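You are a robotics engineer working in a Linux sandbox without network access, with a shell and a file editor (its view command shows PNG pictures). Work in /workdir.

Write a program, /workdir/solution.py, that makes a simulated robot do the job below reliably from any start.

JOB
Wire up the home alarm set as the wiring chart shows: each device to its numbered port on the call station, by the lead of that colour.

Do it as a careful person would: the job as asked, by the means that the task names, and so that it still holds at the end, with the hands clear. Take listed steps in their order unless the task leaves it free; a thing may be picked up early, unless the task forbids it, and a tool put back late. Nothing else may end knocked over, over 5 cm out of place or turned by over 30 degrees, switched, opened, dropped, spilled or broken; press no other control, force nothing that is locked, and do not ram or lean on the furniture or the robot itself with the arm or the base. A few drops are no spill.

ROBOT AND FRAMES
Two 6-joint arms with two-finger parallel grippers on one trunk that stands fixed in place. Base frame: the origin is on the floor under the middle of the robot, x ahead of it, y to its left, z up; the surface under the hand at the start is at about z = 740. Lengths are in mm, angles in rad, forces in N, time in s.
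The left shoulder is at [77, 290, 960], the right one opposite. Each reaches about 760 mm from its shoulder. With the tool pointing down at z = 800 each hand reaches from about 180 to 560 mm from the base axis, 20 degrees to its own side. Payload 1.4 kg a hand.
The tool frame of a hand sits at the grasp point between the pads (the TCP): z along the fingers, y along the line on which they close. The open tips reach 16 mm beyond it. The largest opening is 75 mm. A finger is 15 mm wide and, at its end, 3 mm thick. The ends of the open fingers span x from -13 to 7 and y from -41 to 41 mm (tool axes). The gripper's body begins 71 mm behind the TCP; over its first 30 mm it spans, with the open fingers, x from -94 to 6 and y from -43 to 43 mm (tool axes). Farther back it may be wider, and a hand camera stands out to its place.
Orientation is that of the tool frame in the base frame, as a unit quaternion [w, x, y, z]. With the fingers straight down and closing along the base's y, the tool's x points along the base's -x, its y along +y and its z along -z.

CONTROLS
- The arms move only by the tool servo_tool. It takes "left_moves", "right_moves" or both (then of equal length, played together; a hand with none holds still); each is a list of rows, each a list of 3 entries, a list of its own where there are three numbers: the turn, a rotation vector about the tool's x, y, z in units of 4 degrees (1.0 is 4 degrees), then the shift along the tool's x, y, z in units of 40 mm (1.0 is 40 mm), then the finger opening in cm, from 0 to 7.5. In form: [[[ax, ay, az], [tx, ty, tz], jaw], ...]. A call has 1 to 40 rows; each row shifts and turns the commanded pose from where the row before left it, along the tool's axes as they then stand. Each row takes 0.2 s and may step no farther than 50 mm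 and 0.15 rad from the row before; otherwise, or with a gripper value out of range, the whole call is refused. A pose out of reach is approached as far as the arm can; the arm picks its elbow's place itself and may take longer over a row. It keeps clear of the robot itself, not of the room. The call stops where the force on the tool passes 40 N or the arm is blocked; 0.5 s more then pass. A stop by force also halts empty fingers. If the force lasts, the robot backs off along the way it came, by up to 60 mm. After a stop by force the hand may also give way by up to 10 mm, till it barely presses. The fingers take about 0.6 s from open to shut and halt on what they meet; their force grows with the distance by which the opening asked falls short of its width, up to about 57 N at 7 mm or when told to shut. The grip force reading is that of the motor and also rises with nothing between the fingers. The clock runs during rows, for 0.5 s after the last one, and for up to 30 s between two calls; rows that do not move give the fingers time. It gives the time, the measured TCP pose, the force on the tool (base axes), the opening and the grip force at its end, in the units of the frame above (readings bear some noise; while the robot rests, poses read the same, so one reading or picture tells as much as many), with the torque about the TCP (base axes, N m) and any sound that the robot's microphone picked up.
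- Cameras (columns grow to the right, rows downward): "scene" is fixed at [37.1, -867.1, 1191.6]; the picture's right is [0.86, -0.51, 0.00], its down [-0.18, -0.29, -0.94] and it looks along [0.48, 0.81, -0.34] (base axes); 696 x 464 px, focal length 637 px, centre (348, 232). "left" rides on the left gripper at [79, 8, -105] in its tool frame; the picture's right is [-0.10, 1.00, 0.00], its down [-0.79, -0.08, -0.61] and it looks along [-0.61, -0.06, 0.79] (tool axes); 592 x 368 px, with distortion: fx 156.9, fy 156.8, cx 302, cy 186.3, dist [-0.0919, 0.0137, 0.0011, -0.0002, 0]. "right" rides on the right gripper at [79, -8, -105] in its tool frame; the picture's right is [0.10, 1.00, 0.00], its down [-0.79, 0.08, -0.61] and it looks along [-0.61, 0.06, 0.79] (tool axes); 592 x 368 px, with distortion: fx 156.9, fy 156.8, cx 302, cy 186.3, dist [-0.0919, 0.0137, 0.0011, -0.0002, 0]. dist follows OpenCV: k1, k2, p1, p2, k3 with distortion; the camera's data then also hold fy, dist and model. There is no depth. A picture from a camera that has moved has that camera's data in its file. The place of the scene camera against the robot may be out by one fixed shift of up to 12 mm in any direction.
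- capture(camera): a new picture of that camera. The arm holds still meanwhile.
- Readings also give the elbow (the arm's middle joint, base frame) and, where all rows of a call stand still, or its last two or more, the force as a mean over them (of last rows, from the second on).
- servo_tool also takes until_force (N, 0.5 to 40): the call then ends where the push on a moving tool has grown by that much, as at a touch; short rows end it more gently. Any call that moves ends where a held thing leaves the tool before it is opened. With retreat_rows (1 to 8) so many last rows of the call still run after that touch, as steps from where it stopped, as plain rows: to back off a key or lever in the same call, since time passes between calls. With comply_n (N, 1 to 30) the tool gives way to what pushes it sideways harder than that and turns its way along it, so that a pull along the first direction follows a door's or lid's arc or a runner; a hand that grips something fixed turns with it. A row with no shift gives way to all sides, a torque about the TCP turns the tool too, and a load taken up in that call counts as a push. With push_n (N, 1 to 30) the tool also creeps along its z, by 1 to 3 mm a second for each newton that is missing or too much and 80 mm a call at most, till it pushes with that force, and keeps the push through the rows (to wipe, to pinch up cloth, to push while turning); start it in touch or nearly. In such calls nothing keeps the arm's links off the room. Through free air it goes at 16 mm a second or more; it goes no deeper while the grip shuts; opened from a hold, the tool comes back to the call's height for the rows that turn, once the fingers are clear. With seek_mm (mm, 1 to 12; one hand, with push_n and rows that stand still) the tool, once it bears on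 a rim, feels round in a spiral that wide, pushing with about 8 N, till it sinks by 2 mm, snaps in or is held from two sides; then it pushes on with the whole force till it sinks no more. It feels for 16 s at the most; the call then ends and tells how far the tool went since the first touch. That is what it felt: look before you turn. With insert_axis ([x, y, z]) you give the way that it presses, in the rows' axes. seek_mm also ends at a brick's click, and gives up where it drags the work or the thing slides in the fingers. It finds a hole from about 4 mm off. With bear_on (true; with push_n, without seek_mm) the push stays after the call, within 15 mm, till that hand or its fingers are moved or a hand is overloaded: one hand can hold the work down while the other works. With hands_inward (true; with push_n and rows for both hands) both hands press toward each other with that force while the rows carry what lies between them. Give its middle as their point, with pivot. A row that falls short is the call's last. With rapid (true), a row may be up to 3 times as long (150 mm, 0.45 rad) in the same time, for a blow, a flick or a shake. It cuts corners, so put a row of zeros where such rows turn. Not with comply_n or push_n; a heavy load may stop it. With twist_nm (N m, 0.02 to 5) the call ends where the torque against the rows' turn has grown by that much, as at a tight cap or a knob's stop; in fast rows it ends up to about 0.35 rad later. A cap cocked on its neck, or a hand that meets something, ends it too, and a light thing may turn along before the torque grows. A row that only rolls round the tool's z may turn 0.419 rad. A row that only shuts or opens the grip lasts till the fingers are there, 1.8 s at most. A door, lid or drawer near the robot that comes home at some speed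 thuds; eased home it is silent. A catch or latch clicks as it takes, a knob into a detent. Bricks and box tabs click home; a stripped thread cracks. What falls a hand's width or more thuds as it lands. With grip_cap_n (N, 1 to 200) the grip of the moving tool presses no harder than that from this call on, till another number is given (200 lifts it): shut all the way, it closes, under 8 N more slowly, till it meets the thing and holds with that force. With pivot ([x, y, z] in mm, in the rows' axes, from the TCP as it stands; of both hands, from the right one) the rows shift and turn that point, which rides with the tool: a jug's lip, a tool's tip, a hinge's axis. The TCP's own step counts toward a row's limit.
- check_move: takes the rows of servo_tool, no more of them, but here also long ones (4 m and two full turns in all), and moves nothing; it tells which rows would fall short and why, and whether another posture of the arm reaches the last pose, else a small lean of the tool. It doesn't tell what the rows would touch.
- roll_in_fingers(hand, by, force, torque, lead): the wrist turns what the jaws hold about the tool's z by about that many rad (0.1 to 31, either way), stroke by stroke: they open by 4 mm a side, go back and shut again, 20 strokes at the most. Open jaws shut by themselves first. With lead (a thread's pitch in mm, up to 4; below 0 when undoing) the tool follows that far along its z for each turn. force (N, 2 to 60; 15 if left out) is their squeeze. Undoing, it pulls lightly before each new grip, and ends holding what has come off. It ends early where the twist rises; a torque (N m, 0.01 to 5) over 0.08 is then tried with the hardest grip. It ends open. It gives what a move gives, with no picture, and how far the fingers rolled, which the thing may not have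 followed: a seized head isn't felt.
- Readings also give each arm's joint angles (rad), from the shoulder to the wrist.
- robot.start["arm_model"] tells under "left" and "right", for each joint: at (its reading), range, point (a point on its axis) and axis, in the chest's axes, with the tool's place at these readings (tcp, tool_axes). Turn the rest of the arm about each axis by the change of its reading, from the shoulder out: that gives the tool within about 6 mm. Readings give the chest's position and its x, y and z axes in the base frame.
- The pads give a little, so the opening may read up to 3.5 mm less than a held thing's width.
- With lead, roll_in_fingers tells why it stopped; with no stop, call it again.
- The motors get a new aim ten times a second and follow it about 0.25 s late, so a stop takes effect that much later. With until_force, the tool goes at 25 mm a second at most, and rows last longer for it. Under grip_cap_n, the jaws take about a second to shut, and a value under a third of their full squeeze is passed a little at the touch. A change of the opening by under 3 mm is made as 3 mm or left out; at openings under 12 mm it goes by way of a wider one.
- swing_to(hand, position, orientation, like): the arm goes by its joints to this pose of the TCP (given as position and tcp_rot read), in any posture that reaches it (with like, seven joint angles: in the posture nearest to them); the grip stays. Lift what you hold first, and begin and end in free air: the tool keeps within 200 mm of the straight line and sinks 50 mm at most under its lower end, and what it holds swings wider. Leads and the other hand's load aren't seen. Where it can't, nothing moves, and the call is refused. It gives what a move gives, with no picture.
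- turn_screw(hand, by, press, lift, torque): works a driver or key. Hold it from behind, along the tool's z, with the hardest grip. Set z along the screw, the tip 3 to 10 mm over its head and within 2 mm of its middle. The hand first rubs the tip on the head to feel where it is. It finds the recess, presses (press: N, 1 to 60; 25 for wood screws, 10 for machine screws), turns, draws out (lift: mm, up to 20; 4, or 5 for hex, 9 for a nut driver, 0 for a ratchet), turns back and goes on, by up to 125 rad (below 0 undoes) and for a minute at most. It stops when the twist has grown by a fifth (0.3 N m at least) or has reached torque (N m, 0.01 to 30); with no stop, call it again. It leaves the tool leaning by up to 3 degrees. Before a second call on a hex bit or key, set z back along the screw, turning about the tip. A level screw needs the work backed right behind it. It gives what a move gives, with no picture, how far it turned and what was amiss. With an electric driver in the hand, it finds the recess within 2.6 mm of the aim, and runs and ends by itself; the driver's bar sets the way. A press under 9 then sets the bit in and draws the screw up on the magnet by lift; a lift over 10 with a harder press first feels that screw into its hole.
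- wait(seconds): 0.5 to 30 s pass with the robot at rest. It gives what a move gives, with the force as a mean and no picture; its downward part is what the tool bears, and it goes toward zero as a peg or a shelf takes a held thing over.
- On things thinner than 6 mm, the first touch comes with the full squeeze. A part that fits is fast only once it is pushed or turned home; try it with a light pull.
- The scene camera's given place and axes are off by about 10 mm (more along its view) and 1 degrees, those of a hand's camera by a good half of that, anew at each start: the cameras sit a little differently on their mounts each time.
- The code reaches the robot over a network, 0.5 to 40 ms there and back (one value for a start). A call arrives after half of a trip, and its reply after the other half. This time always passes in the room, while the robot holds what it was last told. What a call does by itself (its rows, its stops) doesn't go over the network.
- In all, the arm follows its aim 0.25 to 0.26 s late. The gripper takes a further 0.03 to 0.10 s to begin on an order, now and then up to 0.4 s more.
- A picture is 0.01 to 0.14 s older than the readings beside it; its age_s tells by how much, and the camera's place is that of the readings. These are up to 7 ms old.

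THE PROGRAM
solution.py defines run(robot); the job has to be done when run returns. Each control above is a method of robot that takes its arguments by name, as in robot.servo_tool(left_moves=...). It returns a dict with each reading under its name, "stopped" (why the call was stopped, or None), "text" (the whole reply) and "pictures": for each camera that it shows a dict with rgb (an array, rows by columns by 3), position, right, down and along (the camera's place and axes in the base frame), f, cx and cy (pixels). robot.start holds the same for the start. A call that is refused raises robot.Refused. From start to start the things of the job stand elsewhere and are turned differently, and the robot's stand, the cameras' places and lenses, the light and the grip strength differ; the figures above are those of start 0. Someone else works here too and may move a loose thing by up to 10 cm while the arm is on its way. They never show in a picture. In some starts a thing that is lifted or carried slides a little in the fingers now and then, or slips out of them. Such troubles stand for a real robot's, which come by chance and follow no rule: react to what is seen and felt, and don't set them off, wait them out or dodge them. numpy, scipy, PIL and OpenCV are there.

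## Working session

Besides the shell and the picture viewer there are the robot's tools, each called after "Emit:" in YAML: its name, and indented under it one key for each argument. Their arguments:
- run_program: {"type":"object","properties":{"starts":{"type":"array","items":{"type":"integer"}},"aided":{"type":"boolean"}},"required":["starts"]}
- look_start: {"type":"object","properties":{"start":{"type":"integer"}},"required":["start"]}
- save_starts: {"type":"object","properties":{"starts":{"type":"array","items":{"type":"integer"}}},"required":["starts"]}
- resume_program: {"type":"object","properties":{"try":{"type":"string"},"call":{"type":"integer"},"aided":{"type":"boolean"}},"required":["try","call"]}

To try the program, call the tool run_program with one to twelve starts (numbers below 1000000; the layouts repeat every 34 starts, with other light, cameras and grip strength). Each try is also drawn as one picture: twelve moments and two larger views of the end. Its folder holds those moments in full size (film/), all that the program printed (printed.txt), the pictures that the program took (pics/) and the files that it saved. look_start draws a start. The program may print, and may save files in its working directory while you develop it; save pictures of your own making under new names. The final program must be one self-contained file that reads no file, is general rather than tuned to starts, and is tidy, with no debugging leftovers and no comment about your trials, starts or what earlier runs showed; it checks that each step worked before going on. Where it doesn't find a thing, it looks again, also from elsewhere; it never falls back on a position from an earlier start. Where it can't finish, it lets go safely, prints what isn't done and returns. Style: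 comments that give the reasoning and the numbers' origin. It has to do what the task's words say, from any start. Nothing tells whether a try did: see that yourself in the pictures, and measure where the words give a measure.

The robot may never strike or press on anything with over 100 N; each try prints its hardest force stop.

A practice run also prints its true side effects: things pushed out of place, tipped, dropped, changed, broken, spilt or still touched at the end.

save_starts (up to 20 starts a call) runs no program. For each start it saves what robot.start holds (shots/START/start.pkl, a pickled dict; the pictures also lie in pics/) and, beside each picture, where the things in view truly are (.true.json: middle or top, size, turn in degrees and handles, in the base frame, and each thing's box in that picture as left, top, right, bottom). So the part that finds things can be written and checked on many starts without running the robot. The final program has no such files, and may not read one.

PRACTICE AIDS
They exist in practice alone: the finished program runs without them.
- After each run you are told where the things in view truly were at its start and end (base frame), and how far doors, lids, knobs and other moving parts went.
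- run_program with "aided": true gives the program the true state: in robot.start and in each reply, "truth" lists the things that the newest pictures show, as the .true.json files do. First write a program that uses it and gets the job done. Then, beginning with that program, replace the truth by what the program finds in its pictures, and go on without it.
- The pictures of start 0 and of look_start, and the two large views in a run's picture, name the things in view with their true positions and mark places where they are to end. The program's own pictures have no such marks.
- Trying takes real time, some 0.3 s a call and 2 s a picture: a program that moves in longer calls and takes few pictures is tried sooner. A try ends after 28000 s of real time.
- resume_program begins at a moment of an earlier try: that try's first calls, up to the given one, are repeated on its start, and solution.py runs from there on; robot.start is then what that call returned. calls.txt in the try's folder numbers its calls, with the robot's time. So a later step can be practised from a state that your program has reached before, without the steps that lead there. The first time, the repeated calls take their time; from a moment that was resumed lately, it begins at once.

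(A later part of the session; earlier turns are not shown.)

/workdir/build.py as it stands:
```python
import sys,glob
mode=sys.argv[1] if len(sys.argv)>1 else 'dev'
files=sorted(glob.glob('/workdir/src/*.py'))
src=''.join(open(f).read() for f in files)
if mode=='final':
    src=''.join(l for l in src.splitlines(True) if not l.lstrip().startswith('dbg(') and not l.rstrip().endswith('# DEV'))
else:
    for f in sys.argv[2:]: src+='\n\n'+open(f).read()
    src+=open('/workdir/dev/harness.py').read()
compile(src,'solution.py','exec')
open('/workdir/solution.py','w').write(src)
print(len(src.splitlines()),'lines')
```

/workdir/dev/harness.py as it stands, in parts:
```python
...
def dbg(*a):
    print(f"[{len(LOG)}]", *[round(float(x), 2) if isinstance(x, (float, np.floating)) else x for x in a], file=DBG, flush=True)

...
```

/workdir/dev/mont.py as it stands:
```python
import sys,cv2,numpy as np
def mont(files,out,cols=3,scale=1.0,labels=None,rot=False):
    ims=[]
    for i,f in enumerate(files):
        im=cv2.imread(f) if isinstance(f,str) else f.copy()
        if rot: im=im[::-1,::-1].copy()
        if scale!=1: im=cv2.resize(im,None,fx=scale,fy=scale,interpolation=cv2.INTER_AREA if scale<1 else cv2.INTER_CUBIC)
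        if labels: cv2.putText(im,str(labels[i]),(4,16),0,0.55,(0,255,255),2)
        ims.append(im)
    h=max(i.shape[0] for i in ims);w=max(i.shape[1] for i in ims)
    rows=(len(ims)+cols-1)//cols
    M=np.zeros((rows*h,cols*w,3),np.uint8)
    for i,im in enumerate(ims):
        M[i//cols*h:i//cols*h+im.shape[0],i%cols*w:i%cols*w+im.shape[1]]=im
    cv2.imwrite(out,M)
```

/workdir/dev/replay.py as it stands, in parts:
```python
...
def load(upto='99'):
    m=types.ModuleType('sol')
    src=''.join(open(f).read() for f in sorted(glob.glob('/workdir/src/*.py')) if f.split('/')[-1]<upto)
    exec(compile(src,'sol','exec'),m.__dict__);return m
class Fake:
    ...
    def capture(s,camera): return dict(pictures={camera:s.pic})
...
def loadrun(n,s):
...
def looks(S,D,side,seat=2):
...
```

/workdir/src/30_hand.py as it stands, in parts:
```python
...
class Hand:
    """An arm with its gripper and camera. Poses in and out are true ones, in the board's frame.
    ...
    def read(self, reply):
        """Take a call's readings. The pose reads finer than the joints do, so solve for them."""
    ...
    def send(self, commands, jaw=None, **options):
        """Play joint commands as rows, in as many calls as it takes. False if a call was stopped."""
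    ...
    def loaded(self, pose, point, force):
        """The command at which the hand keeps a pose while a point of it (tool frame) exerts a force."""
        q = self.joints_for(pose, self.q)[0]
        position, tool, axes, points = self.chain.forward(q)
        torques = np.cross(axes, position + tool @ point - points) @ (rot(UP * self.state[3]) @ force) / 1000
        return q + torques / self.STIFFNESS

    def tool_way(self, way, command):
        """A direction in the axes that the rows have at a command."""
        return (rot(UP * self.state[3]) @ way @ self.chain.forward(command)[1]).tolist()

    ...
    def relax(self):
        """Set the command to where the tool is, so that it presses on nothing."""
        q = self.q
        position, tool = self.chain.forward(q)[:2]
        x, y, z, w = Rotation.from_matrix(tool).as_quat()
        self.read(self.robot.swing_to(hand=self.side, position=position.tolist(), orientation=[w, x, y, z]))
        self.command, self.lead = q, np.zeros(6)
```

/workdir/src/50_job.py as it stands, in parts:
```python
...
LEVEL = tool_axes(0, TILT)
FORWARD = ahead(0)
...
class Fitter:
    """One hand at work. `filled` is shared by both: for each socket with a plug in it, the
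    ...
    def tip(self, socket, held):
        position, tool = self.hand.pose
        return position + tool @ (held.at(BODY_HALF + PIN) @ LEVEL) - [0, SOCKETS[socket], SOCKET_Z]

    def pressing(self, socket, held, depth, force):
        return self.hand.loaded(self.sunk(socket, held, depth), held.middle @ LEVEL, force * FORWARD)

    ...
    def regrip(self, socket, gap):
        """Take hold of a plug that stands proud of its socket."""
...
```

```bash
cd /workdir; sed -n '/^\[195\]/,/^\[258\]/p' runs/017_start4/dbg.txt | grep -v '!' | cut -c1-110; python - <<'E'
import pickle
D=pickle.load(open('runs/017_start4/log.pkl','rb'))
for k in range(195,262):
    e=D['log'][k-1];r=e['r']
    if e['name']=='capture': print(k,[(t['centre'],t['yaw'],t['tilt'],t['foot_top_z']) for t in r['truth'] if t['name']=='green plug' and t['centre'][2]>760])
    elif 'push_n' in e['kw']: print(k,'w',r['left_grip_width'],r['left_finger_force'])
E
python dev/m.py 5 h 17:4 215 217 229 243 257
```

```text
[195] tip [-3.3  0.9  2.8] 10.3 10
[195] AIMED door [-3.3  0.9  2.8]
[196] tip [ 1.5 -0.2 -0.5] [-3.5  0.8  1.9]
[197] PRESSED [ 4.5 -0.3  0.6] [-1.5  0.4  0.7]
[198] MISS [ 4.  -0.6  0.2]
[200] tip  ctl [0.1 1.6 0.2]
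[201] tip [-8.4  2.4  3.9] 10.3 10
[202] tip  ctl [-2.2 -2.6 -1.6]
[203] tip [-5.  -0.7  3.8] 10.3 10
[203] AIMED door [-5.  -0.7  3.8]
[204] tip [1.7 1.9 0.2] [-4.5 -0.8  1.6]
[205] PRESSED [8.5 2.3 1.4] [ 0.6 -0.1  0.9]
[206] pushed 22 [11.1  2.7 -0.8] [-0.2 -0.2 -0.1] False
[207] relaxed [10.4  2.2 -1.5] [-1.1 -0.6 -0.2]
[208] pushed 24.5 [11.2  2.8 -1.1] [-0.9 -0.5  0.6] False
[209] relaxed [10.3  2.1 -1.6] [0.3 0.5 1.3]
[210] pushed 27 [12.2  2.7 -0.6] [-0.1 -1.1  0.6] False
[211] relaxed [10.5  1.9 -2. ] [-1.   0.7  1.8]
[215] gap door [-5.3  1.1 -0.9] 0.88 5
[220] pushed 22 [15.6  2.7  5. ] [-31.6  -0.1   8. ] False
[221] relaxed [10.8  1.4  0.9] [-2.3 -1.   3.9]
[222] pushed 24.5 [11.1  1.1  1.2] [-0.2 -0.4 -0.3] False
[223] relaxed [10.4  0.8  0.4] [-2.3 -0.2  0.8]
[224] pushed 27 [11.6  1.1  1. ] [-0.4 -0.2  0.4] False
[225] relaxed [10.5  0.6  0.5] [-0.8 -1.1  0. ]
[229] gap door [-5.8  1.2 -1.1] 0.84 5
[234] pushed 22 [16.6  3.3  5.9] [-31.   -0.6  10.6] False
[235] relaxed [11.8  1.8  2.2] [-3.9 -2.   4.9]
[236] pushed 24.5 [12.   1.7  2.6] [-0.9 -1.2  0.3] False
[237] relaxed [11.3  1.2  2. ] [-1.6 -0.1  1.3]
[238] pushed 27 [12.4  1.7  3.1] [-0.5 -0.6  0.5] False
[239] relaxed [11.4  1.1  2.1] [-1.9  0.   2.2]
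[243] gap door [-6.1  0.7 -0.6] 0.94 5
[248] pushed 22 [16.2  3.7  7.5] [-31.1   0.1   8.3] False
[249] relaxed [11.4  2.4  3.8] [-3.8 -1.3  4.3]
[250] pushed 24.5 [12.3  2.2  4.5] [-1.4 -0.8  0.2] False
[251] relaxed [11.1  1.3  3.4] [-0.4 -0.4  1.7]
[252] pushed 27 [11.8  2.4  4.1] [-1.3 -0.9  0.2] False
[253] relaxed [11.3  1.9  3.4] [-1.8 -0.4  0.8]
[257] gap door [-6.3  1.3 -1.1] 0.88 5
[259] survey green 1 [(array([-56., 331.]), 30, 0.99, 44)]
[261] hover 3 [(array([1.1, 1.5]), 1, 0.9)]
[266] closed 10.6 [-4.1 -0.6 16.9] [3.3 0.5 0.2]
[267] held [ 16.8  -0.  -10.8] 0.14
[271] tip  ctl [ 3.4 -2.1  1.6]
[272] tip [-10.   -3.3   4.4] 10.6 12
[273] tip  ctl [-2.   0.8 -1.3]
[274] tip [-10.5   0.7   1.2] 10.6 12
[275] tip  ctl [-0.8 -1.9  0.8]
[276] tip [-5.1 -2.   2.6] 10.6 12
[277] tip  ctl [2.1 0.2 0.7]
[278] tip [-1.5  0.4  2.9] 10.6 12
[278] AIMED port 2 [-1.5  0.4  2.9]
[279] tip [3.3 0.4 0.7] [-3.2  3.   1.5]
[280] PRESSED [9.6 3.5 3.9] [-9.7 -0.9 -2.4]
[281] pushed 22 [22.2  6.8  5.2] [-29.    3.8   4.3] True
[282] relaxed [16.5  1.   1.7] [-1.5 -1.1  2.5]
[286] gap port 2 [ 0.6  0.4 -0.3] 0.87 8
[295] board right [480.1   0.7 738.5] -0.63 [-1.2 -2.1  9.9]
[297] survey yellow 1 [(array([-101., -323.]), 7, 0.99, 29), (array([ -95., -375.]), 7, 0.96, 30)]
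[299] hover 13 [(array([-0.1,  0.7]), 0, 1.0)]
[304] closed 10.3 [ 5.8  0.7 17.9] [ 0.2 -2.7  0.2]
[305] held [  5.5   0.  -12.3] -1.19
[309] tip  ctl [4.3 1.2 3.2]
[310] tip [-8.7  1.8  6.7] 10.3 11
[311] tip  ctl [-4.7 -2.4 -2.8]
[312] tip [-13.5  -2.4  -0.6] 10.3 11
[313] tip  ctl [ 1.5 -0.3  0.1]
[314] tip [-2.8 -0.7  1.9] 10.3 10
[314] AIMED gas [-2.8 -0.7  1.9]
[315] tip [ 1.6 -0.6  0.1] [-7.3 -0.8  4.5]
[316] PRESSED [ 9.5 -0.5  2.5] [-10.5  -1.3  -1.5]
[317] pushed 22 [18.5 -1.3  3.8] [-29.6  -2.7   5. ] True
[318] relaxed [13.7 -0.4  0.5] [-3.2  0.1  4.3]
[322] gap gas [-1.6 -0.  -0. ] 1.0 6
[324] survey yellow 1 [(array([ -96., -353.]), -63, 0.95, 44)]
[326] hover 0 [(array([0.9, 0.3]), -1, 0.98)]
[331] closed 10.3 [ 4.5 -4.9 19. ] [0.1 0.7 0.2]
[332] held [  6.6  -0.  -13. ] -0.37
[336] tip  ctl [0.6 0.7 0.2]
[337] tip [-13.1   0.9   2.6] 10.3 10
[338] tip  ctl [-1.6 -1.5 -0.7]
[339] tip [-10.7  -1.4   1.6] 10.3 10
[340] tip  ctl [-0.2 -0.8  0.1]
[341] tip [-4.3 -0.8  1.6] 10.3 10
[341] AIMED port 4 [-4.3 -0.8  1.6]
[342] tip [ 1.1 -0.1 -1. ] [-5.7 -3.1  1.6]
[343] PRESSED [ 9.3 -1.1  0.9] [-9.3 -1.  -1.9]
[344] pushed 22 [18.4 -1.9  1.7] [-29.   -3.7   3.7] True
[345] relaxed [13.5 -0.2 -0.9] [-3.1  0.6  2.7]
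[349] gap port 4 [-0.8 -0.5 -0.4] 0.99 6
[351] survey blue 1 [(array([ 160., -363.]), -37, 0.82, 44), (array([ 193., -322.]), -36, 0.75, 44)]
[351] tow blue 1 27 10 0 1 [  34.6 -325.3   18. ] [-193.6 -349.7   23. ]
[353] cord 1.0 [0.2 0.5 0. ]
[358] closed 2.7 [-0.4 -2.5 18.2] [1.7 0.6 0.3]
[367] survey blue 1 [(array([ -58., -328.]), -9, 0.98, 44), (array([ -36., -312.]), -16, 0.96, 44)]
[367] tow blue 0 29 10 0 1 [-178.6 -303.6   18. ] [-193.6 -346.7   23. ]
[369] cord 0.98 [-0.  -0.5  0. ]
[374] closed 2.7 [-5.9 -3.8 18.3] [ 2.7  1.6 -1.1]
[385] survey blue 2 [(array([ -42., -318.]), -6, 0.83, 44), (array([ -53., -333.]), 11, 0.78, 44)]
[385] tow blue 0 21 10 0 1 [-144.4 -328.    18. ] [-175.3 -246.3   23. ]
[387] cord 1.01 [ 0.1 -0.1  0. ]
[392] closed 2.7 [-1.3 -0.4 17.5] [ 3.6  0.  -0.3]
[402] survey blue 2 [(array([ -74., -237.]), -11, 0.98, 44), (array([ -58., -325.]), -20, 0.97, 44)]
[404] hover 8 [(array([-0.6,  1. ]), 0, 1.01)]
[409] closed 10.6 [ 6.2  3.7 19.1] [ 0.4 -0.8 -0.4]
[410] held [  6.8  -0.  -13.3] -0.6
[414] tip  ctl [-0.6  0.   0.2]
[415] tip [-14.1   0.5   2.9] 10.6 6
[416] tip  ctl [ 0.1 -0.3  0.2]
[417] tip [-8.4  0.3  2.8] 10.6 6
[418] tip  ctl [-1.   1.5  0.7]
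[419] tip [-5.2  0.6  2.3] 10.6 5
[419] AIMED help [-5.2  0.6  2.3]
[420] tip [ 1.3 -0.4 -2. ] [-6.7 -0.1  2.3]
[421] PRESSED [ 3.4 -0.2 -1.3] [-0.3  0.   1.3]
[422] MISS [ 2.4  0.4 -1.9]
[424] tip  ctl [ 1.  -0.5  0.4]
[425] tip [-7.5 -0.3  4.5] 10.6 6
[426] tip  ctl [ 0.4  0.1 -0.4]
[427] tip [-2.6 -0.9  5.1] 10.6 6
[427] AIMED help [-2.6 -0.9  5.1]
[428] tip [ 1.  -0.7 -0.9] [-5.2 -0.6  2.1]
[429] PRESSED [ 6.8 -1.  -0.2] [-0.8  0.7  0.2]
[430] pushed 22 [14.4 -1.2  0. ] [-1.   1.1  1. ] True
[431] relaxed [13.3 -1.  -1. ] [-0.7  0.8 -0.2]
[435] gap help [ 0.2 -0.6 -0.5] 1.01 3
[437] survey blue 1 [(array([ -55., -325.]), -34, 0.96, 44)]
[439] hover 0 [(array([ 3.2, -0.4]), 0, 0.99)]
[444] closed 10.6 [-2.4  0.6 17.9] [ 2.3  0.8 -0.4]
[445] held [ 15.5   0.  -11.7] 0.77
[449] tip  ctl [1.  1.4 1.7]
[450] tip [-12.3   2.6   4.7] 10.6 7
[451] tip  ctl [-0.5 -2.2  0.1]
[452] tip [-9.5 -2.2  2.1] 10.6 7
[453] tip  ctl [-0.6 -0.9 -0.5]
[454] tip [-4.5 -0.8  1.6] 10.6 7
[454] AIMED port 3 [-4.5 -0.8  1.6]
[455] tip [ 3.6  0.3 -0.6] [-6.  -3.2  2.7]
[456] PRESSED [ 8.8 -0.8  1.6] [-12.5  -2.7  -1.8]
[457] pushed 22 [21.4 -2.   2.2] [-28.5  -5.2   3.1] True
[458] relaxed [16.1  0.  -0.1] [-3.3 -0.8  1.5]
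[462] gap port 3 [-0.7 -0.1 -0.1] 1.0 6
[465] gap smoke [ 0.4  0.5 -0.5] 0.91 3
[467] gap port 1 [-2.2  0.4 -0.4] 0.96 6
[469] gap door [-7.3 -0.7  0.7] 0.8 5
[474] pushed 22 [9.7 1.7 0.7] [-0.4 -0.6  1.8] False
[475] relaxed [ 8.3  1.1 -0.4] [-0.8 -0.9  3. ]
[476] pushed 24.5 [10.   1.7  0.8] [-0.2 -0.9  0.9] False
[477] relaxed [ 8.6  0.8 -0.7] [-0.5 -0.7  2.7]
[478] pushed 27 [9.5 1.3 0.1] [-0.9 -0.9  1.9] False
[479] relaxed [ 8.6  1.  -0.7] [-2.3 -0.7  2.4]
[483] gap door [-8.2  0.3 -0.3] 0.86 5
[488] pushed 22 [ 7.6  0.4 -1.8] [-0.3 -1.5  0.3] False
[489] relaxed [ 7.   0.1 -2.5] [-1.4  0.1 -0.2]
[490] pushed 24.5 [ 7.9  0.4 -2.3] [ 1.  -1.2 -0.8] False
[491] relaxed [ 7.1 -0.2 -3. ] [ 0.6 -0.3 -0.5]
[492] pushed 27 [ 7.9  0.5 -2.4] [ 1.5  0.1 -0.5] False
[493] relaxed [ 7.  -0.  -3.6] [0.4 0.1 0.1]
[497] gap door [-7.8 -0.2  0.2] 0.9 5
[502] pushed 22 [14.1  2.9  6.1] [-30.4   0.8   8.3] False
[503] relaxed [9.  1.7 1.9] [-3.9  0.5  4.3]
[504] pushed 24.5 [10.3  1.8  2.8] [-0.8 -1.2  0.8] False
[505] relaxed [8.5 1.3 1.7] [-0.9 -0.2  2.1]
[506] pushed 27 [10.1  1.5  2.5] [-0.4 -1.5  1.9] False
[507] relaxed [8.6 0.9 1.2] [-0.8 -0.3  2.8]
[511] gap door [-8.9  0.5 -0.4] 0.86 5
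[516] pushed 22 [7.8 2.4 0.8] [-0.3 -0.3  1.5] False
[517] relaxed [6.5 2.2 0.1] [-1.4 -0.6  1.5]
[518] pushed 24.5 [7.6 2.5 0.7] [-1.5 -1.2  0.7] False
[519] relaxed [ 6.8  1.9 -0.3] [-1.6  0.   1.4]
[520] pushed 27 [8.4 2.3 0.5] [-1.2 -0.6  1.1] False
[521] relaxed [ 6.6  1.6 -0.5] [-0.9  0.2  2.7]
[525] gap door [-8.2  0.4 -0.3] 0.93 5
[530] pushed 22 [10.8  1.6  2.3] [-1.3 -0.3  2. ] False
[531] relaxed [9.5 1.  1.7] [-0.7 -0.2  2.7]
[532] pushed 24.5 [10.6  1.7  2. ] [-0.8 -0.7  1. ] False
[533] relaxed [9.9 1.  1.3] [-1.8 -0.8  1.2]
[534] pushed 27 [11.7  1.5  2.4] [-0.4 -1.   0.1] False
[535] relaxed [9.8 0.6 1. ] [-2.2  0.6  3. ]
[539] gap door [-9.8  0.8 -0.7] 0.8 5
[544] pushed 22 [20.1  1.3 13.5] [ 0.9 -0.3  1.3] False
[545] relaxed [18.5  0.6 12.6] [-1.1  0.7 -1. ]
[546] pushed 24.5 [22.2  1.3 15.9] [-0.5 -0.2 -1. ] False
[547] relaxed [21.6  0.7 15.2] [-0.2 -0.5 -0.7]
[548] pushed 27 [22.1  1.1 15.3] [-0.8  0.   2.3] False
[549] relaxed [21.3  0.8 14.8] [-1.5 -0.7  0.2]
[553] gap door [-9.4 -0.3  0.2] 0.67 5
[558] pushed 22 [10.   2.   3.1] [-0.7 -1.   1.5] False
[559] relaxed [8.8 1.  2.3] [-2.  -0.2  2.7]
[560] pushed 24.5 [9.7 1.9 2.6] [-0.8 -1.   1.6] False
[561] relaxed [8.6 1.4 1.8] [-2.2  0.   2.5]
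[562] pushed 27 [9.7 1.7 2.7] [-0.9 -1.2  1.8] False
[563] relaxed [8.9 1.5 2.1] [-3.1 -0.4  2. ]
[567] gap door [-9.5  0.7 -0.6] 0.88 5
[569] gap port 2 [-0.5  0.7 -0.7] 0.83 6
[572] gap gas [-0.9 -0.  -0. ] 0.98 3
[574] gap port 4 [-2.6 -0.2 -0.1] 1.01 3
[576] gap help [-0.8 -0.9 -0.8] 0.97 3
[578] gap port 3 [-0.7 -0.1 -0.1] 1.0 6
[581] gap smoke [-0.9  0.9 -0.8] 0.92 4
[583] gap port 1 [-1.7  0.5 -0.4] 0.94 4
[585] gap door [-9.   0.6 -0.5] 0.89 5
[590] pushed 22 [8.5 2.3 1. ] [ 0.1 -0.8  1. ] False
[591] relaxed [7.6 1.5 0.5] [-0.7  0.3  2.8]
[592] pushed 24.5 [8.6 2.3 1.2] [-1.3 -1.1  0.8] False
[593] relaxed [7.6 1.8 0.7] [-2.7  0.   1.3]
[594] pushed 27 [9.2 2.2 1.2] [-0.7  0.   1.1] False
[595] relaxed [7.7 1.5 0.1] [-1.2 -0.3  2.9]
[599] gap door [-8.7  0.4 -0.3] 0.84 5
[604] pushed 22 [8.1 2.1 0.5] [-1.  -0.4  2.2] False
[605] relaxed [ 7.3  1.5 -0.2] [-0.8 -0.6  1.5]
[606] pushed 24.5 [8.5 2.1 0.3] [-0.8 -0.9  0.5] False
[607] relaxed [ 7.5  1.2 -0.5] [-1.6  0.2  1.9]
[608] pushed 27 [8.6 2.  0.4] [-0.9  0.1  0.8] False
[609] relaxed [ 7.4  0.8 -0.9] [-1.3  0.8  3.1]
[613] gap door [-10.3   0.3  -0.2] 0.68 5
[618] pushed 22 [7.9 1.7 0.1] [-1.   0.   0.1] False
[619] relaxed [ 7.1  0.9 -0.8] [ 0.1 -0.3  1.8]
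[620] pushed 24.5 [ 8.3  1.9 -0.6] [-0.8 -0.3  1.1] False
[621] relaxed [ 7.1  1.  -1.4] [-0.1  0.5  2.3]
[622] pushed 27 [ 8.   1.8 -1. ] [-0.8 -0.9  0. ] False
[623] relaxed [ 7.1  1.1 -1.4] [-1.5  1.1  2. ]
[627] gap door [-9.5  0.2 -0.2] 0.94 5
[632] pushed 22 [12.   3.5  4.7] [-30.5   0.8  10. ] False
[633] relaxed [6.9 2.3 0.5] [-2.8 -1.4  4.3]
[634] pushed 24.5 [7.8 2.5 1.4] [-1.4 -0.7  1.8] False
[635] relaxed [6.7 1.6 0.3] [-0.8 -0.9  3.7]
[636] pushed 27 [7.9 2.3 1.2] [-0.9 -0.4  0.8] False
[637] relaxed [6.5 1.4 0.3] [-1.1  0.2  2.6]
[641] gap door [-7.9 -1.4  1.2] 0.83 5
[646] pushed 22 [9.6 2.  1.6] [ 0.3 -0.4  1.6] False
[647] relaxed [8.6 1.  0.7] [-0.6 -0.4  2.6]
[648] pushed 24.5 [9.9 2.  1.5] [-0.3 -1.3  0.9] False
[649] relaxed [8.3 1.2 0.8] [-0.2 -0.7  1.6]
[650] pushed 27 [10.   1.9  1.4] [-0.7 -1.2  0. ] False
[651] relaxed [8.5 1.1 0.4] [-0.5  0.1  2.5]
[655] gap door [-8.  -1.1  0.9] 0.8 5
[660] pushed 22 [9.8 1.9 0.6] [-0.8 -1.1  0.9] False
[661] relaxed [ 8.9  1.5 -0.1] [-1.4 -0.2  0.5]
[662] pushed 24.5 [10.7  2.1  0.9] [-1.  -1.4  0.9] False
[663] relaxed [ 9.1  1.4 -0.5] [-1.2  0.   1.5]
[664] pushed 27 [10.2  1.6  0.1] [ 0.3 -0.5  1.2] False
[665] relaxed [ 9.3  1.  -0.5] [-1.1  0.1  2.6]
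[669] gap door [-9.7  0.2 -0.2] 0.78 5
[674] pushed 22 [21.7  1.2 14.8] [-2.1 -1.6  1.2] False
[675] relaxed [20.9  0.6 14. ] [-0.7  0.1  0. ]
[676] pushed 24.5 [22.   1.1 14.7] [-3.2 -0.4  2.7] False
[677] relaxed [20.5  0.3 13.6] [ 0.5  0.  -0.3]
[678] pushed 27 [21.3  1.3 13.9] [-1.  -1.   1.9] False
[679] relaxed [20.7  0.7 13.5] [0.1 0.4 0.5]
[683] gap door [-8.3 -1.3  1.1] 0.91 5
[685] gap port 2 [ 1.1  0.7 -0.6] 0.82 5
[688] gap gas [-0.3 -0.5 -0.5] 0.9 3
[690] gap port 4 [-1.6 -0.2 -0.2] 1.01 3
[692] gap help [-0.7 -0.9 -0.9] 0.97 4
[694] gap port 3 [-0.5 -0.1 -0.1] 1.0 6
[695] cpu 37
195 [([446.0, 239.0, 777.0], -90.0, 90, [771.0, 784.0])]
201 [([441.0, 241.0, 778.0], -90.0, 90, [772.0, 784.0])]
203 [([444.0, 238.0, 778.0], -90.0, 90, [772.0, 784.0])]
206 w 10.3 50.3
208 w 10.3 49.9
210 w 10.3 49.7
215 [([458.0, 238.0, 774.0], -90.0, 91, [767.0, 780.0])]
217 [([458.0, 238.0, 774.0], -90.0, 91, [767.0, 780.0])]
220 w 10.3 50.2
222 w 10.3 50.0
224 w 10.3 50.1
229 [([458.0, 238.0, 774.0], -90.0, 91, [767.0, 780.0])]
231 [([458.0, 238.0, 774.0], -90.0, 91, [767.0, 780.0])]
234 w 10.3 50.0
236 w 10.3 49.4
238 w 10.3 50.2
243 [([458.0, 238.0, 774.0], -90.0, 91, [767.0, 780.0])]
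245 [([458.0, 238.0, 774.0], -90.0, 91, [767.0, 780.0])]
248 w 9.9 50.3
250 w 9.9 49.4
252 w 9.9 50.0
257 [([458.0, 238.0, 773.0], -90.0, 91, [767.0, 780.0])]
259 [([458.0, 238.0, 773.0], -90.0, 91, [767.0, 780.0])]
261 [([458.0, 238.0, 773.0], -90.0, 91, [767.0, 780.0])]
```

View /workdir/view/m.png

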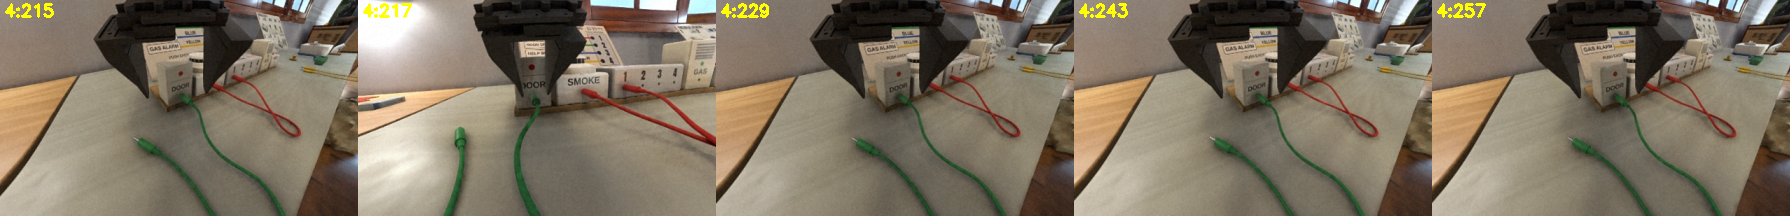

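```bash
cd /workdir; cat exp/common.py | head -40; sed -n 1,45p exp/e6.py; sed -n 213,217p runs/017_start4/calls.txt | cut -c1-100
```

```text
def P(x,y,z,h,t): return np.array([x,y,z],float),tool_axes(h,t)
def calibrate(hand):
    s=hand.sign
    hand.move(P(-140,s*70,125,0,40),jaw=40)
    v=hand.look(True);dbg('search',len(v.marks),hand.state[:3])
    for p in (P(-130,s*190,110,-s*25,35),P(-100,s*50,90,s*15,45),P(-110,s*150,150,0,10),P(-170,s*100,90,-s*10,5)):
        hand.move(p);a=hand.pose;v=hand.look()
    a=hand.pose;dbg('seat',hand.learn_seat(v),hand.pose[0]-a[0],hand.state[13:16])
def perr(hand,p): return hand.pose[0]-p[0],np.degrees(rot_vector(hand.pose[1]@p[1].T))
def short(hand): return ' '.join(l for l in hand.reply['text'].split('\n') if not l.startswith(('left','right','chest','time')))
def run(robot):
    F=Fitter(robot,'left');hand=F.hand
    Fitter(robot,'right').park()
    hand.move(pose_at(-190,100,110,0,45),step=40)
    f=lambda v:' '.join('%5.1f'%x for x in v)
    for rep in range(2):
        hand.move(pose_at(-200,100,110,0,45));hand.move(pose_at(-170,100,110,0,45),step=6)
        for k in range(22):
            d=np.array([-0.004,0.004,-0.004,0.004,-0.004,-0.004])
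            q0=hand.q;hand.send([hand.command+d])
            dbg(rep,'lag',f(1000*(hand.command-hand.q)),'| moved',f(1000*(hand.q-q0)))
        q0=hand.q;hand.send([hand.command]*10);dbg('wait',f(1000*(hand.q-q0)))
    # continuous slow runs, each from the same start
    for n in (3,6,10,3,6,10):
        hand.move(pose_at(-200,100,110,0,45));hand.move(pose_at(-170,100,110,0,45),step=6)
        c=hand.command;q0=hand.q;hand.send([c+d*7*(k+1)/n for k in range(n)])
        dbg(n,'lag before',f(1000*(c-q0)),'after',f(1000*(hand.command-hand.q)))
213 263.3 s servo_tool
214 265.4 s servo_tool
215 265.5 s capture
216 268.2 s servo_tool
217 268.2 s capture
```

```bash
cd /workdir; cat > dev/snap.py <<'E'
import sys;sys.path.insert(0,'dev')
from replay import *
S=load('45');n,s=map(int,sys.argv[1].split(':'));k=int(sys.argv[2]);D=loadrun(n,s);O={}
for side in('left','right'):
    H=S.Hand(Fake(D['start']),side);st=(H.state,H.spread,H.q_seen)
    for H,v in looks(S,D,side):
        if v.e['num']>k:break
        st=(H.state.copy(),H.spread.copy(),H.q_seen.copy())
    O[side]=[x.tolist() for x in st]
last=[e['r'] for e in D['log'][:k] if 'left_position' in e.get('r',{})][-1]
st=dict(D['start']);st.pop('truth',None);st['pictures']={c:{a:(np.asarray(b).tolist() if a in('position','right','down','along') else None) for a,b in p.items()} for c,p in st['pictures'].items()}
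last={a:b for a,b in last.items() if a.startswith(('left','right'))}
open('exp/snap.py','w').write('from numpy import array\nSNAP=%r\nSTART=%r\nLAST=%r\n'%(O,st,last)+'''
def restore(robot,side,filled):
    robot.start=START
    for p in START['pictures'].values(): p['position']=np.array(p['position'])
    F=Fitter(robot,side,filled);H=F.hand;H.state,H.spread,H.q_seen=map(np.array,SNAP[side]);H.read(LAST);H.jaw=H.width if H.width>14 else 0;H.relax();F.knows_board=True
    return F
f3=lambda v:' '.join('%5.1f'%x for x in v)
def truth(H,name,near):
    r=H.robot.capture(camera=H.side)
    return [(t['centre'],t['yaw'],t['tilt']) for t in r['truth'] if t['name']==name and np.linalg.norm(np.array(t['centre'])-near)<40]
''')
E
python dev/snap.py 17:4 215; cat > exp/p1.py <<'E'
def run(robot):
    F=restore(robot,'left',{});H=F.hand;s='door'
    held=F.regrip(s,5)
    dbg('start',f3(F.tip(s,held)),truth(H,'green plug',[458,238,774]))
    # rows for a pure force, and the creep told to do little
    for rows,pn in ((14,8),(18,10),(20,12),(22,14),(24,16),(22,22)):
        c=F.pressing(s,held,11,rows)
        H.send(list(np.linspace(H.command,c,6)[1:])+[c]*8,push_n=pn,bear_on=True,insert_axis=H.tool_way(FORWARD,c))
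        dbg(rows,pn,f3(F.tip(s,held)),'F',f3(H.force),'T',H.reply['left_ft_torque'],H.reply['stopped'],H.reply.get('heard'),truth(H,'green plug',[458,238,774]))
        dbg(H.reply['text'][-300:].replace('\n',' '))
        H.relax()
E
python build.py dev exp/snap.py exp/p1.py
```

```text
1165 lines
```

Emit:
resume_program:
  try: "017_start4"
  call: 215
  aided: true

```text
start 4: the program ran to its end; ended at 297 s after 24 calls; force stops 0; side effects: alarm green lead b is still touched; picture: runs/018_start4/film.png
truly, at the start (base frame, mm): green lead middle [573.0, 373.0, 745.0]; green plug middle [666.0, 407.0, 746.0], turned -70.0 degrees; green plug middle [684.0, 358.0, 746.0], turned -70.0 degrees; red lead middle [513.0, 378.0, 743.0]; red plug middle [616.0, 344.0, 746.0], turned -122.0 degrees; red plug middle [589.0, 300.0, 746.0], turned -122.0 degrees; yellow lead middle [273.0, -361.0, 741.0]; yellow plug middle [375.0, -323.0, 746.0], turned -83.0 degrees; yellow plug middle [381.0, -375.0, 746.0], turned -83.0 degrees; blue lead middle [558.0, -307.0, 743.0]; blue plug middle [669.0, -324.0, 746.0], turned -126.0 degrees; blue plug middle [639.0, -366.0, 746.0], turned -126.0 degrees; chestnut bar middle [495.0, 680.0, 748.0], turned -2.0 degrees
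truly, at the end (base frame, mm): green lead middle [342.0, 272.0, 750.0]; green plug middle [422.0, 333.0, 746.0], turned -60.0 degrees; green plug middle [459.0, 238.0, 772.0], turned -91.0 degrees; red lead middle [367.0, 110.0, 759.0]; red plug middle [463.0, 66.0, 774.0], turned -90.0 degrees; red plug middle [463.0, 150.0, 774.0], turned -90.0 degrees; yellow lead middle [273.0, -361.0, 741.0]; yellow plug middle [375.0, -323.0, 746.0], turned -83.0 degrees; yellow plug middle [381.0, -375.0, 746.0], turned -83.0 degrees; blue lead middle [558.0, -307.0, 743.0]; blue plug middle [669.0, -324.0, 746.0], turned -126.0 degrees; blue plug middle [639.0, -366.0, 746.0], turned -126.0 degrees; medicine cup middle [370.0, -540.0, 760.0], turned -90.0 degrees; mist baffle middle [475.0, -530.0, 754.0], turned -90.0 degrees; air filter middle [395.0, -640.0, 754.0], turned -90.0 degrees; wiring chart middle [744.0, 46.0, 873.0], turned -86.0 degrees
```

```bash
cd /workdir; grep -v '!' runs/018_start4/dbg.txt | cut -c1-330
```

```text
[6] start   9.8  -0.2   2.4 [([458.0, 239.0, 774.0], -92.0, 91)]
[8] 14 8  10.7   1.8   2.9 F  -0.8  -1.3   1.3 T [0.05, 0.06, 0.04] stopped in row 13 (left hand): the arm was blocked; the commanded pose is now the measured one None [([458.0, 239.0, 773.0], -92.0, 91)]
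[8] .9, -304.1, 1224.0] left joints allow a turn about the tool's z of: [2.269, -1.92] chest position: [-0.1, -0.1, 960.0] chest axes: [[1.0, 0.0, 0.0001], [0.0, 1.0, 0.0], [-0.0001, 0.0, 1.0]] stops so far: 6 stopped in row 13 (left hand): the arm was blocked; the commanded pose is now the measured one
[11] 18 10  11.2   1.2   2.5 F  -0.7  -1.1   1.1 T [0.11, 0.13, 0.04] stopped in row 13 (left hand): the arm was blocked; the commanded pose is now the measured one None [([458.0, 238.0, 773.0], -91.0, 93)]
[11] 4.1, 1224.0] left joints allow a turn about the tool's z of: [2.269, -1.92] chest position: [-0.0, -0.1, 960.0] chest axes: [[1.0, -0.0001, 0.0001], [0.0001, 1.0, 0.0], [-0.0001, 0.0, 1.0]] stops so far: 7 stopped in row 13 (left hand): the arm was blocked; the commanded pose is now the measured one
[14] 20 12  11.3   1.5   1.8 F   0.5  -1.4  -0.5 T [0.09, 0.13, 0.03] stopped in row 13 (left hand): the arm was blocked; the commanded pose is now the measured one None [([459.0, 238.0, 773.0], -91.0, 94)]
[14] ow: [73.9, -304.1, 1224.0] left joints allow a turn about the tool's z of: [2.269, -1.92] chest position: [-0.0, -0.1, 960.0] chest axes: [[1.0, 0.0, 0.0], [0.0, 1.0, 0.0], [0.0, 0.0, 1.0]] stops so far: 8 stopped in row 13 (left hand): the arm was blocked; the commanded pose is now the measured one
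[17] 22 14  11.3   1.2   2.0 F  -0.8  -1.4   1.0 T [0.07, 0.15, -0.02] stopped in row 13 (left hand): the arm was blocked; the commanded pose is now the measured one None [([459.0, 238.0, 773.0], -91.0, 94)]
[17] ow: [73.9, -304.1, 1224.0] left joints allow a turn about the tool's z of: [2.269, -1.92] chest position: [-0.0, -0.1, 960.0] chest axes: [[1.0, 0.0, 0.0], [0.0, 1.0, 0.0], [0.0, 0.0, 1.0]] stops so far: 9 stopped in row 13 (left hand): the arm was blocked; the commanded pose is now the measured one
[20] 24 16  11.8   1.2   2.5 F  -0.4  -0.7  -0.7 T [0.05, 0.13, -0.03] stopped in row 10 (left hand): the arm was blocked; the commanded pose is now the measured one None [([459.0, 238.0, 773.0], -91.0, 94)]
[20] .9, -304.1, 1224.0] left joints allow a turn about the tool's z of: [2.269, -1.92] chest position: [0.1, -0.1, 960.0] chest axes: [[1.0, -0.0001, 0.0], [0.0001, 1.0, 0.0], [0.0, 0.0, 1.0]] stops so far: 10 stopped in row 10 (left hand): the arm was blocked; the commanded pose is now the measured one
[23] 22 22  16.3   2.4   4.8 F -29.1   0.7  12.8 T [0.1, 0.62, 0.09] None None [([459.0, 238.0, 772.0], -91.0, 94)]
[23] ight_joint angles: [-0.298, -0.019, 0.0, 1.881, 1.098, 1.515, -0.295] right_elbow: [73.9, -304.1, 1224.0] left joints allow a turn about the tool's z of: [2.094, -1.745] chest position: [-0.4, -0.1, 960.0] chest axes: [[1.0, 0.0, 0.0008], [0.0, 1.0, 0.0001], [-0.0008, -0.0001, 1.0]] stops so far: 10
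[24] cpu 0
```

```bash
cd /workdir; cat > exp/p2.py <<'E'
def run(robot):
    F=restore(robot,'left',{});H=F.hand;s='door'
    held=F.regrip(s,5);T=lambda:truth(H,'green plug',[458,238,774])
    dbg('start',f3(F.tip(s,held)),T())
    base=H.pose
    P=lambda fx,fz:H.loaded(base,held.middle@LEVEL,np.array([fx,0,fz]))
    J=np.array([H.loaded(base,held.middle@LEVEL,v)-H.q for v in np.eye(3)]);dbg(1000*J)
    for fx,fz in ((11,0),(11,4),(11,8)):
        c=P(fx,fz);H.send(list(np.linspace(H.command,c,4)[1:])+[c]*3)
        dbg('hold',fx,fz,f3(F.tip(s,held)),'F',f3(H.force),'T',H.reply['left_ft_torque'],str(H.reply['stopped'])[:18],H.reply.get('heard'),T())
        H.relax()
    for fx,fz in ((15,4),(18,4),(20,4),(22,4),(24,4),(27,4),(30,4)):
        c=P(fx,fz);c0=H.command;t=H.reply['time'];H.send(list(np.linspace(c0,c,7)[1:])+[c]*6+list(np.linspace(c,c0,7)[1:]))
        dbg('up-down',fx,fz,f3(F.tip(s,held)),'F',f3(H.force),str(H.reply['stopped'])[:18],H.reply.get('heard'),H.reply['time']-t,T())
        if H.reply.get('heard'):break
        H.relax()
E
python build.py dev exp/snap.py exp/p2.py
```

```text
1170 lines
```

Emit:
resume_program:
  try: "017_start4"
  call: 215
  aided: true

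```text
start 4: the program ran to its end; ended at 310 s after 36 calls; force stops 0; side effects: alarm green lead b is still touched; picture: runs/019_start4/film.png
truly, at the start (base frame, mm): green lead middle [573.0, 373.0, 745.0]; green plug middle [666.0, 407.0, 746.0], turned -70.0 degrees; green plug middle [684.0, 358.0, 746.0], turned -70.0 degrees; red lead middle [513.0, 378.0, 743.0]; red plug middle [616.0, 344.0, 746.0], turned -122.0 degrees; red plug middle [589.0, 300.0, 746.0], turned -122.0 degrees; yellow lead middle [273.0, -361.0, 741.0]; yellow plug middle [375.0, -323.0, 746.0], turned -83.0 degrees; yellow plug middle [381.0, -375.0, 746.0], turned -83.0 degrees; blue lead middle [558.0, -307.0, 743.0]; blue plug middle [669.0, -324.0, 746.0], turned -126.0 degrees; blue plug middle [639.0, -366.0, 746.0], turned -126.0 degrees; chestnut bar middle [495.0, 680.0, 748.0], turned -2.0 degrees
truly, at the end (base frame, mm): green lead middle [344.0, 270.0, 753.0]; green plug middle [423.0, 334.0, 746.0], turned -59.0 degrees; green plug middle [460.0, 238.0, 775.0], turned -89.0 degrees; red lead middle [367.0, 110.0, 759.0]; red plug middle [463.0, 66.0, 774.0], turned -90.0 degrees; red plug middle [463.0, 150.0, 774.0], turned -90.0 degrees; yellow lead middle [273.0, -361.0, 741.0]; yellow plug middle [375.0, -323.0, 746.0], turned -83.0 degrees; yellow plug middle [381.0, -375.0, 746.0], turned -83.0 degrees; blue lead middle [558.0, -307.0, 743.0]; blue plug middle [669.0, -324.0, 746.0], turned -126.0 degrees; blue plug middle [639.0, -366.0, 746.0], turned -126.0 degrees; medicine cup middle [370.0, -540.0, 760.0], turned -90.0 degrees; mist baffle middle [475.0, -530.0, 754.0], turned -90.0 degrees; air filter middle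 [395.0, -640.0, 754.0], turned -90.0 degrees; wiring chart middle [744.0, 46.0, 873.0], turned -86.0 degrees
```

```bash
cd /workdir; grep -v '!' runs/019_start4/dbg.txt | cut -c1-200
```

```text
[6] start  10.0  -0.4   1.7 [([458.0, 239.0, 774.0], -92.0, 91)]
[6] [[ -0.9  -2.1  -5.1 -19.8   3.    0. ]
 [ -5.    0.5   1.1   4.4  18.2  -4.4]
 [  0.   -4.8  -3.7 -16.6   0.9   0.3]]
[8] hold 11 0  12.6   2.6   4.6 F -12.6   0.9  -0.3 T [-0.01, 0.07, -0.04] None None [([458.0, 239.0, 774.0], -92.0, 91)]
[11] hold 11 4  10.6   1.3   2.4 F   0.8  -1.9  -1.4 T [0.02, -0.01, 0.02] stopped in row 6 ( None [([458.0, 238.0, 774.0], -91.0, 91)]
[14] hold 11 8  11.3   1.4   3.1 F   0.8  -0.7  -1.0 T [0.05, 0.04, 0.01] stopped in row 9 ( None [([459.0, 238.0, 774.0], -91.0, 91)]
[17] up-down 15 4  10.8   1.4   2.6 F  -1.3  -0.7   0.4 None None 4.1 [([459.0, 238.0, 774.0], -91.0, 90)]
[20] up-down 18 4  12.1   0.9   3.5 F  -1.5  -0.5   0.7 None None 4.2 [([460.0, 238.0, 775.0], -90.0, 88)]
[23] up-down 20 4  11.9  -1.4   3.8 F  -0.5  -0.1   0.5 None None 4.1 [([460.0, 238.0, 775.0], -90.0, 88)]
[26] up-down 22 4  12.2  -0.5   3.8 F  -0.4   0.3   1.8 None None 4.2 [([460.0, 238.0, 775.0], -89.0, 88)]
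[29] up-down 24 4  13.6   1.0   5.4 F   2.7  -0.9  -4.7 stopped in row 9 ( None 2.2 [([460.0, 238.0, 775.0], -89.0, 88)]
[32] up-down 27 4  14.3   1.3   6.8 F   5.2  -1.1  -6.1 stopped in row 8 ( None 2.1 [([460.0, 238.0, 775.0], -89.0, 87)]
[35] up-down 30 4  13.5   1.2   6.6 F   4.6  -0.6  -8.3 stopped in row 13  None 3.0 [([460.0, 238.0, 775.0], -89.0, 87)]
[36] cpu 0
```

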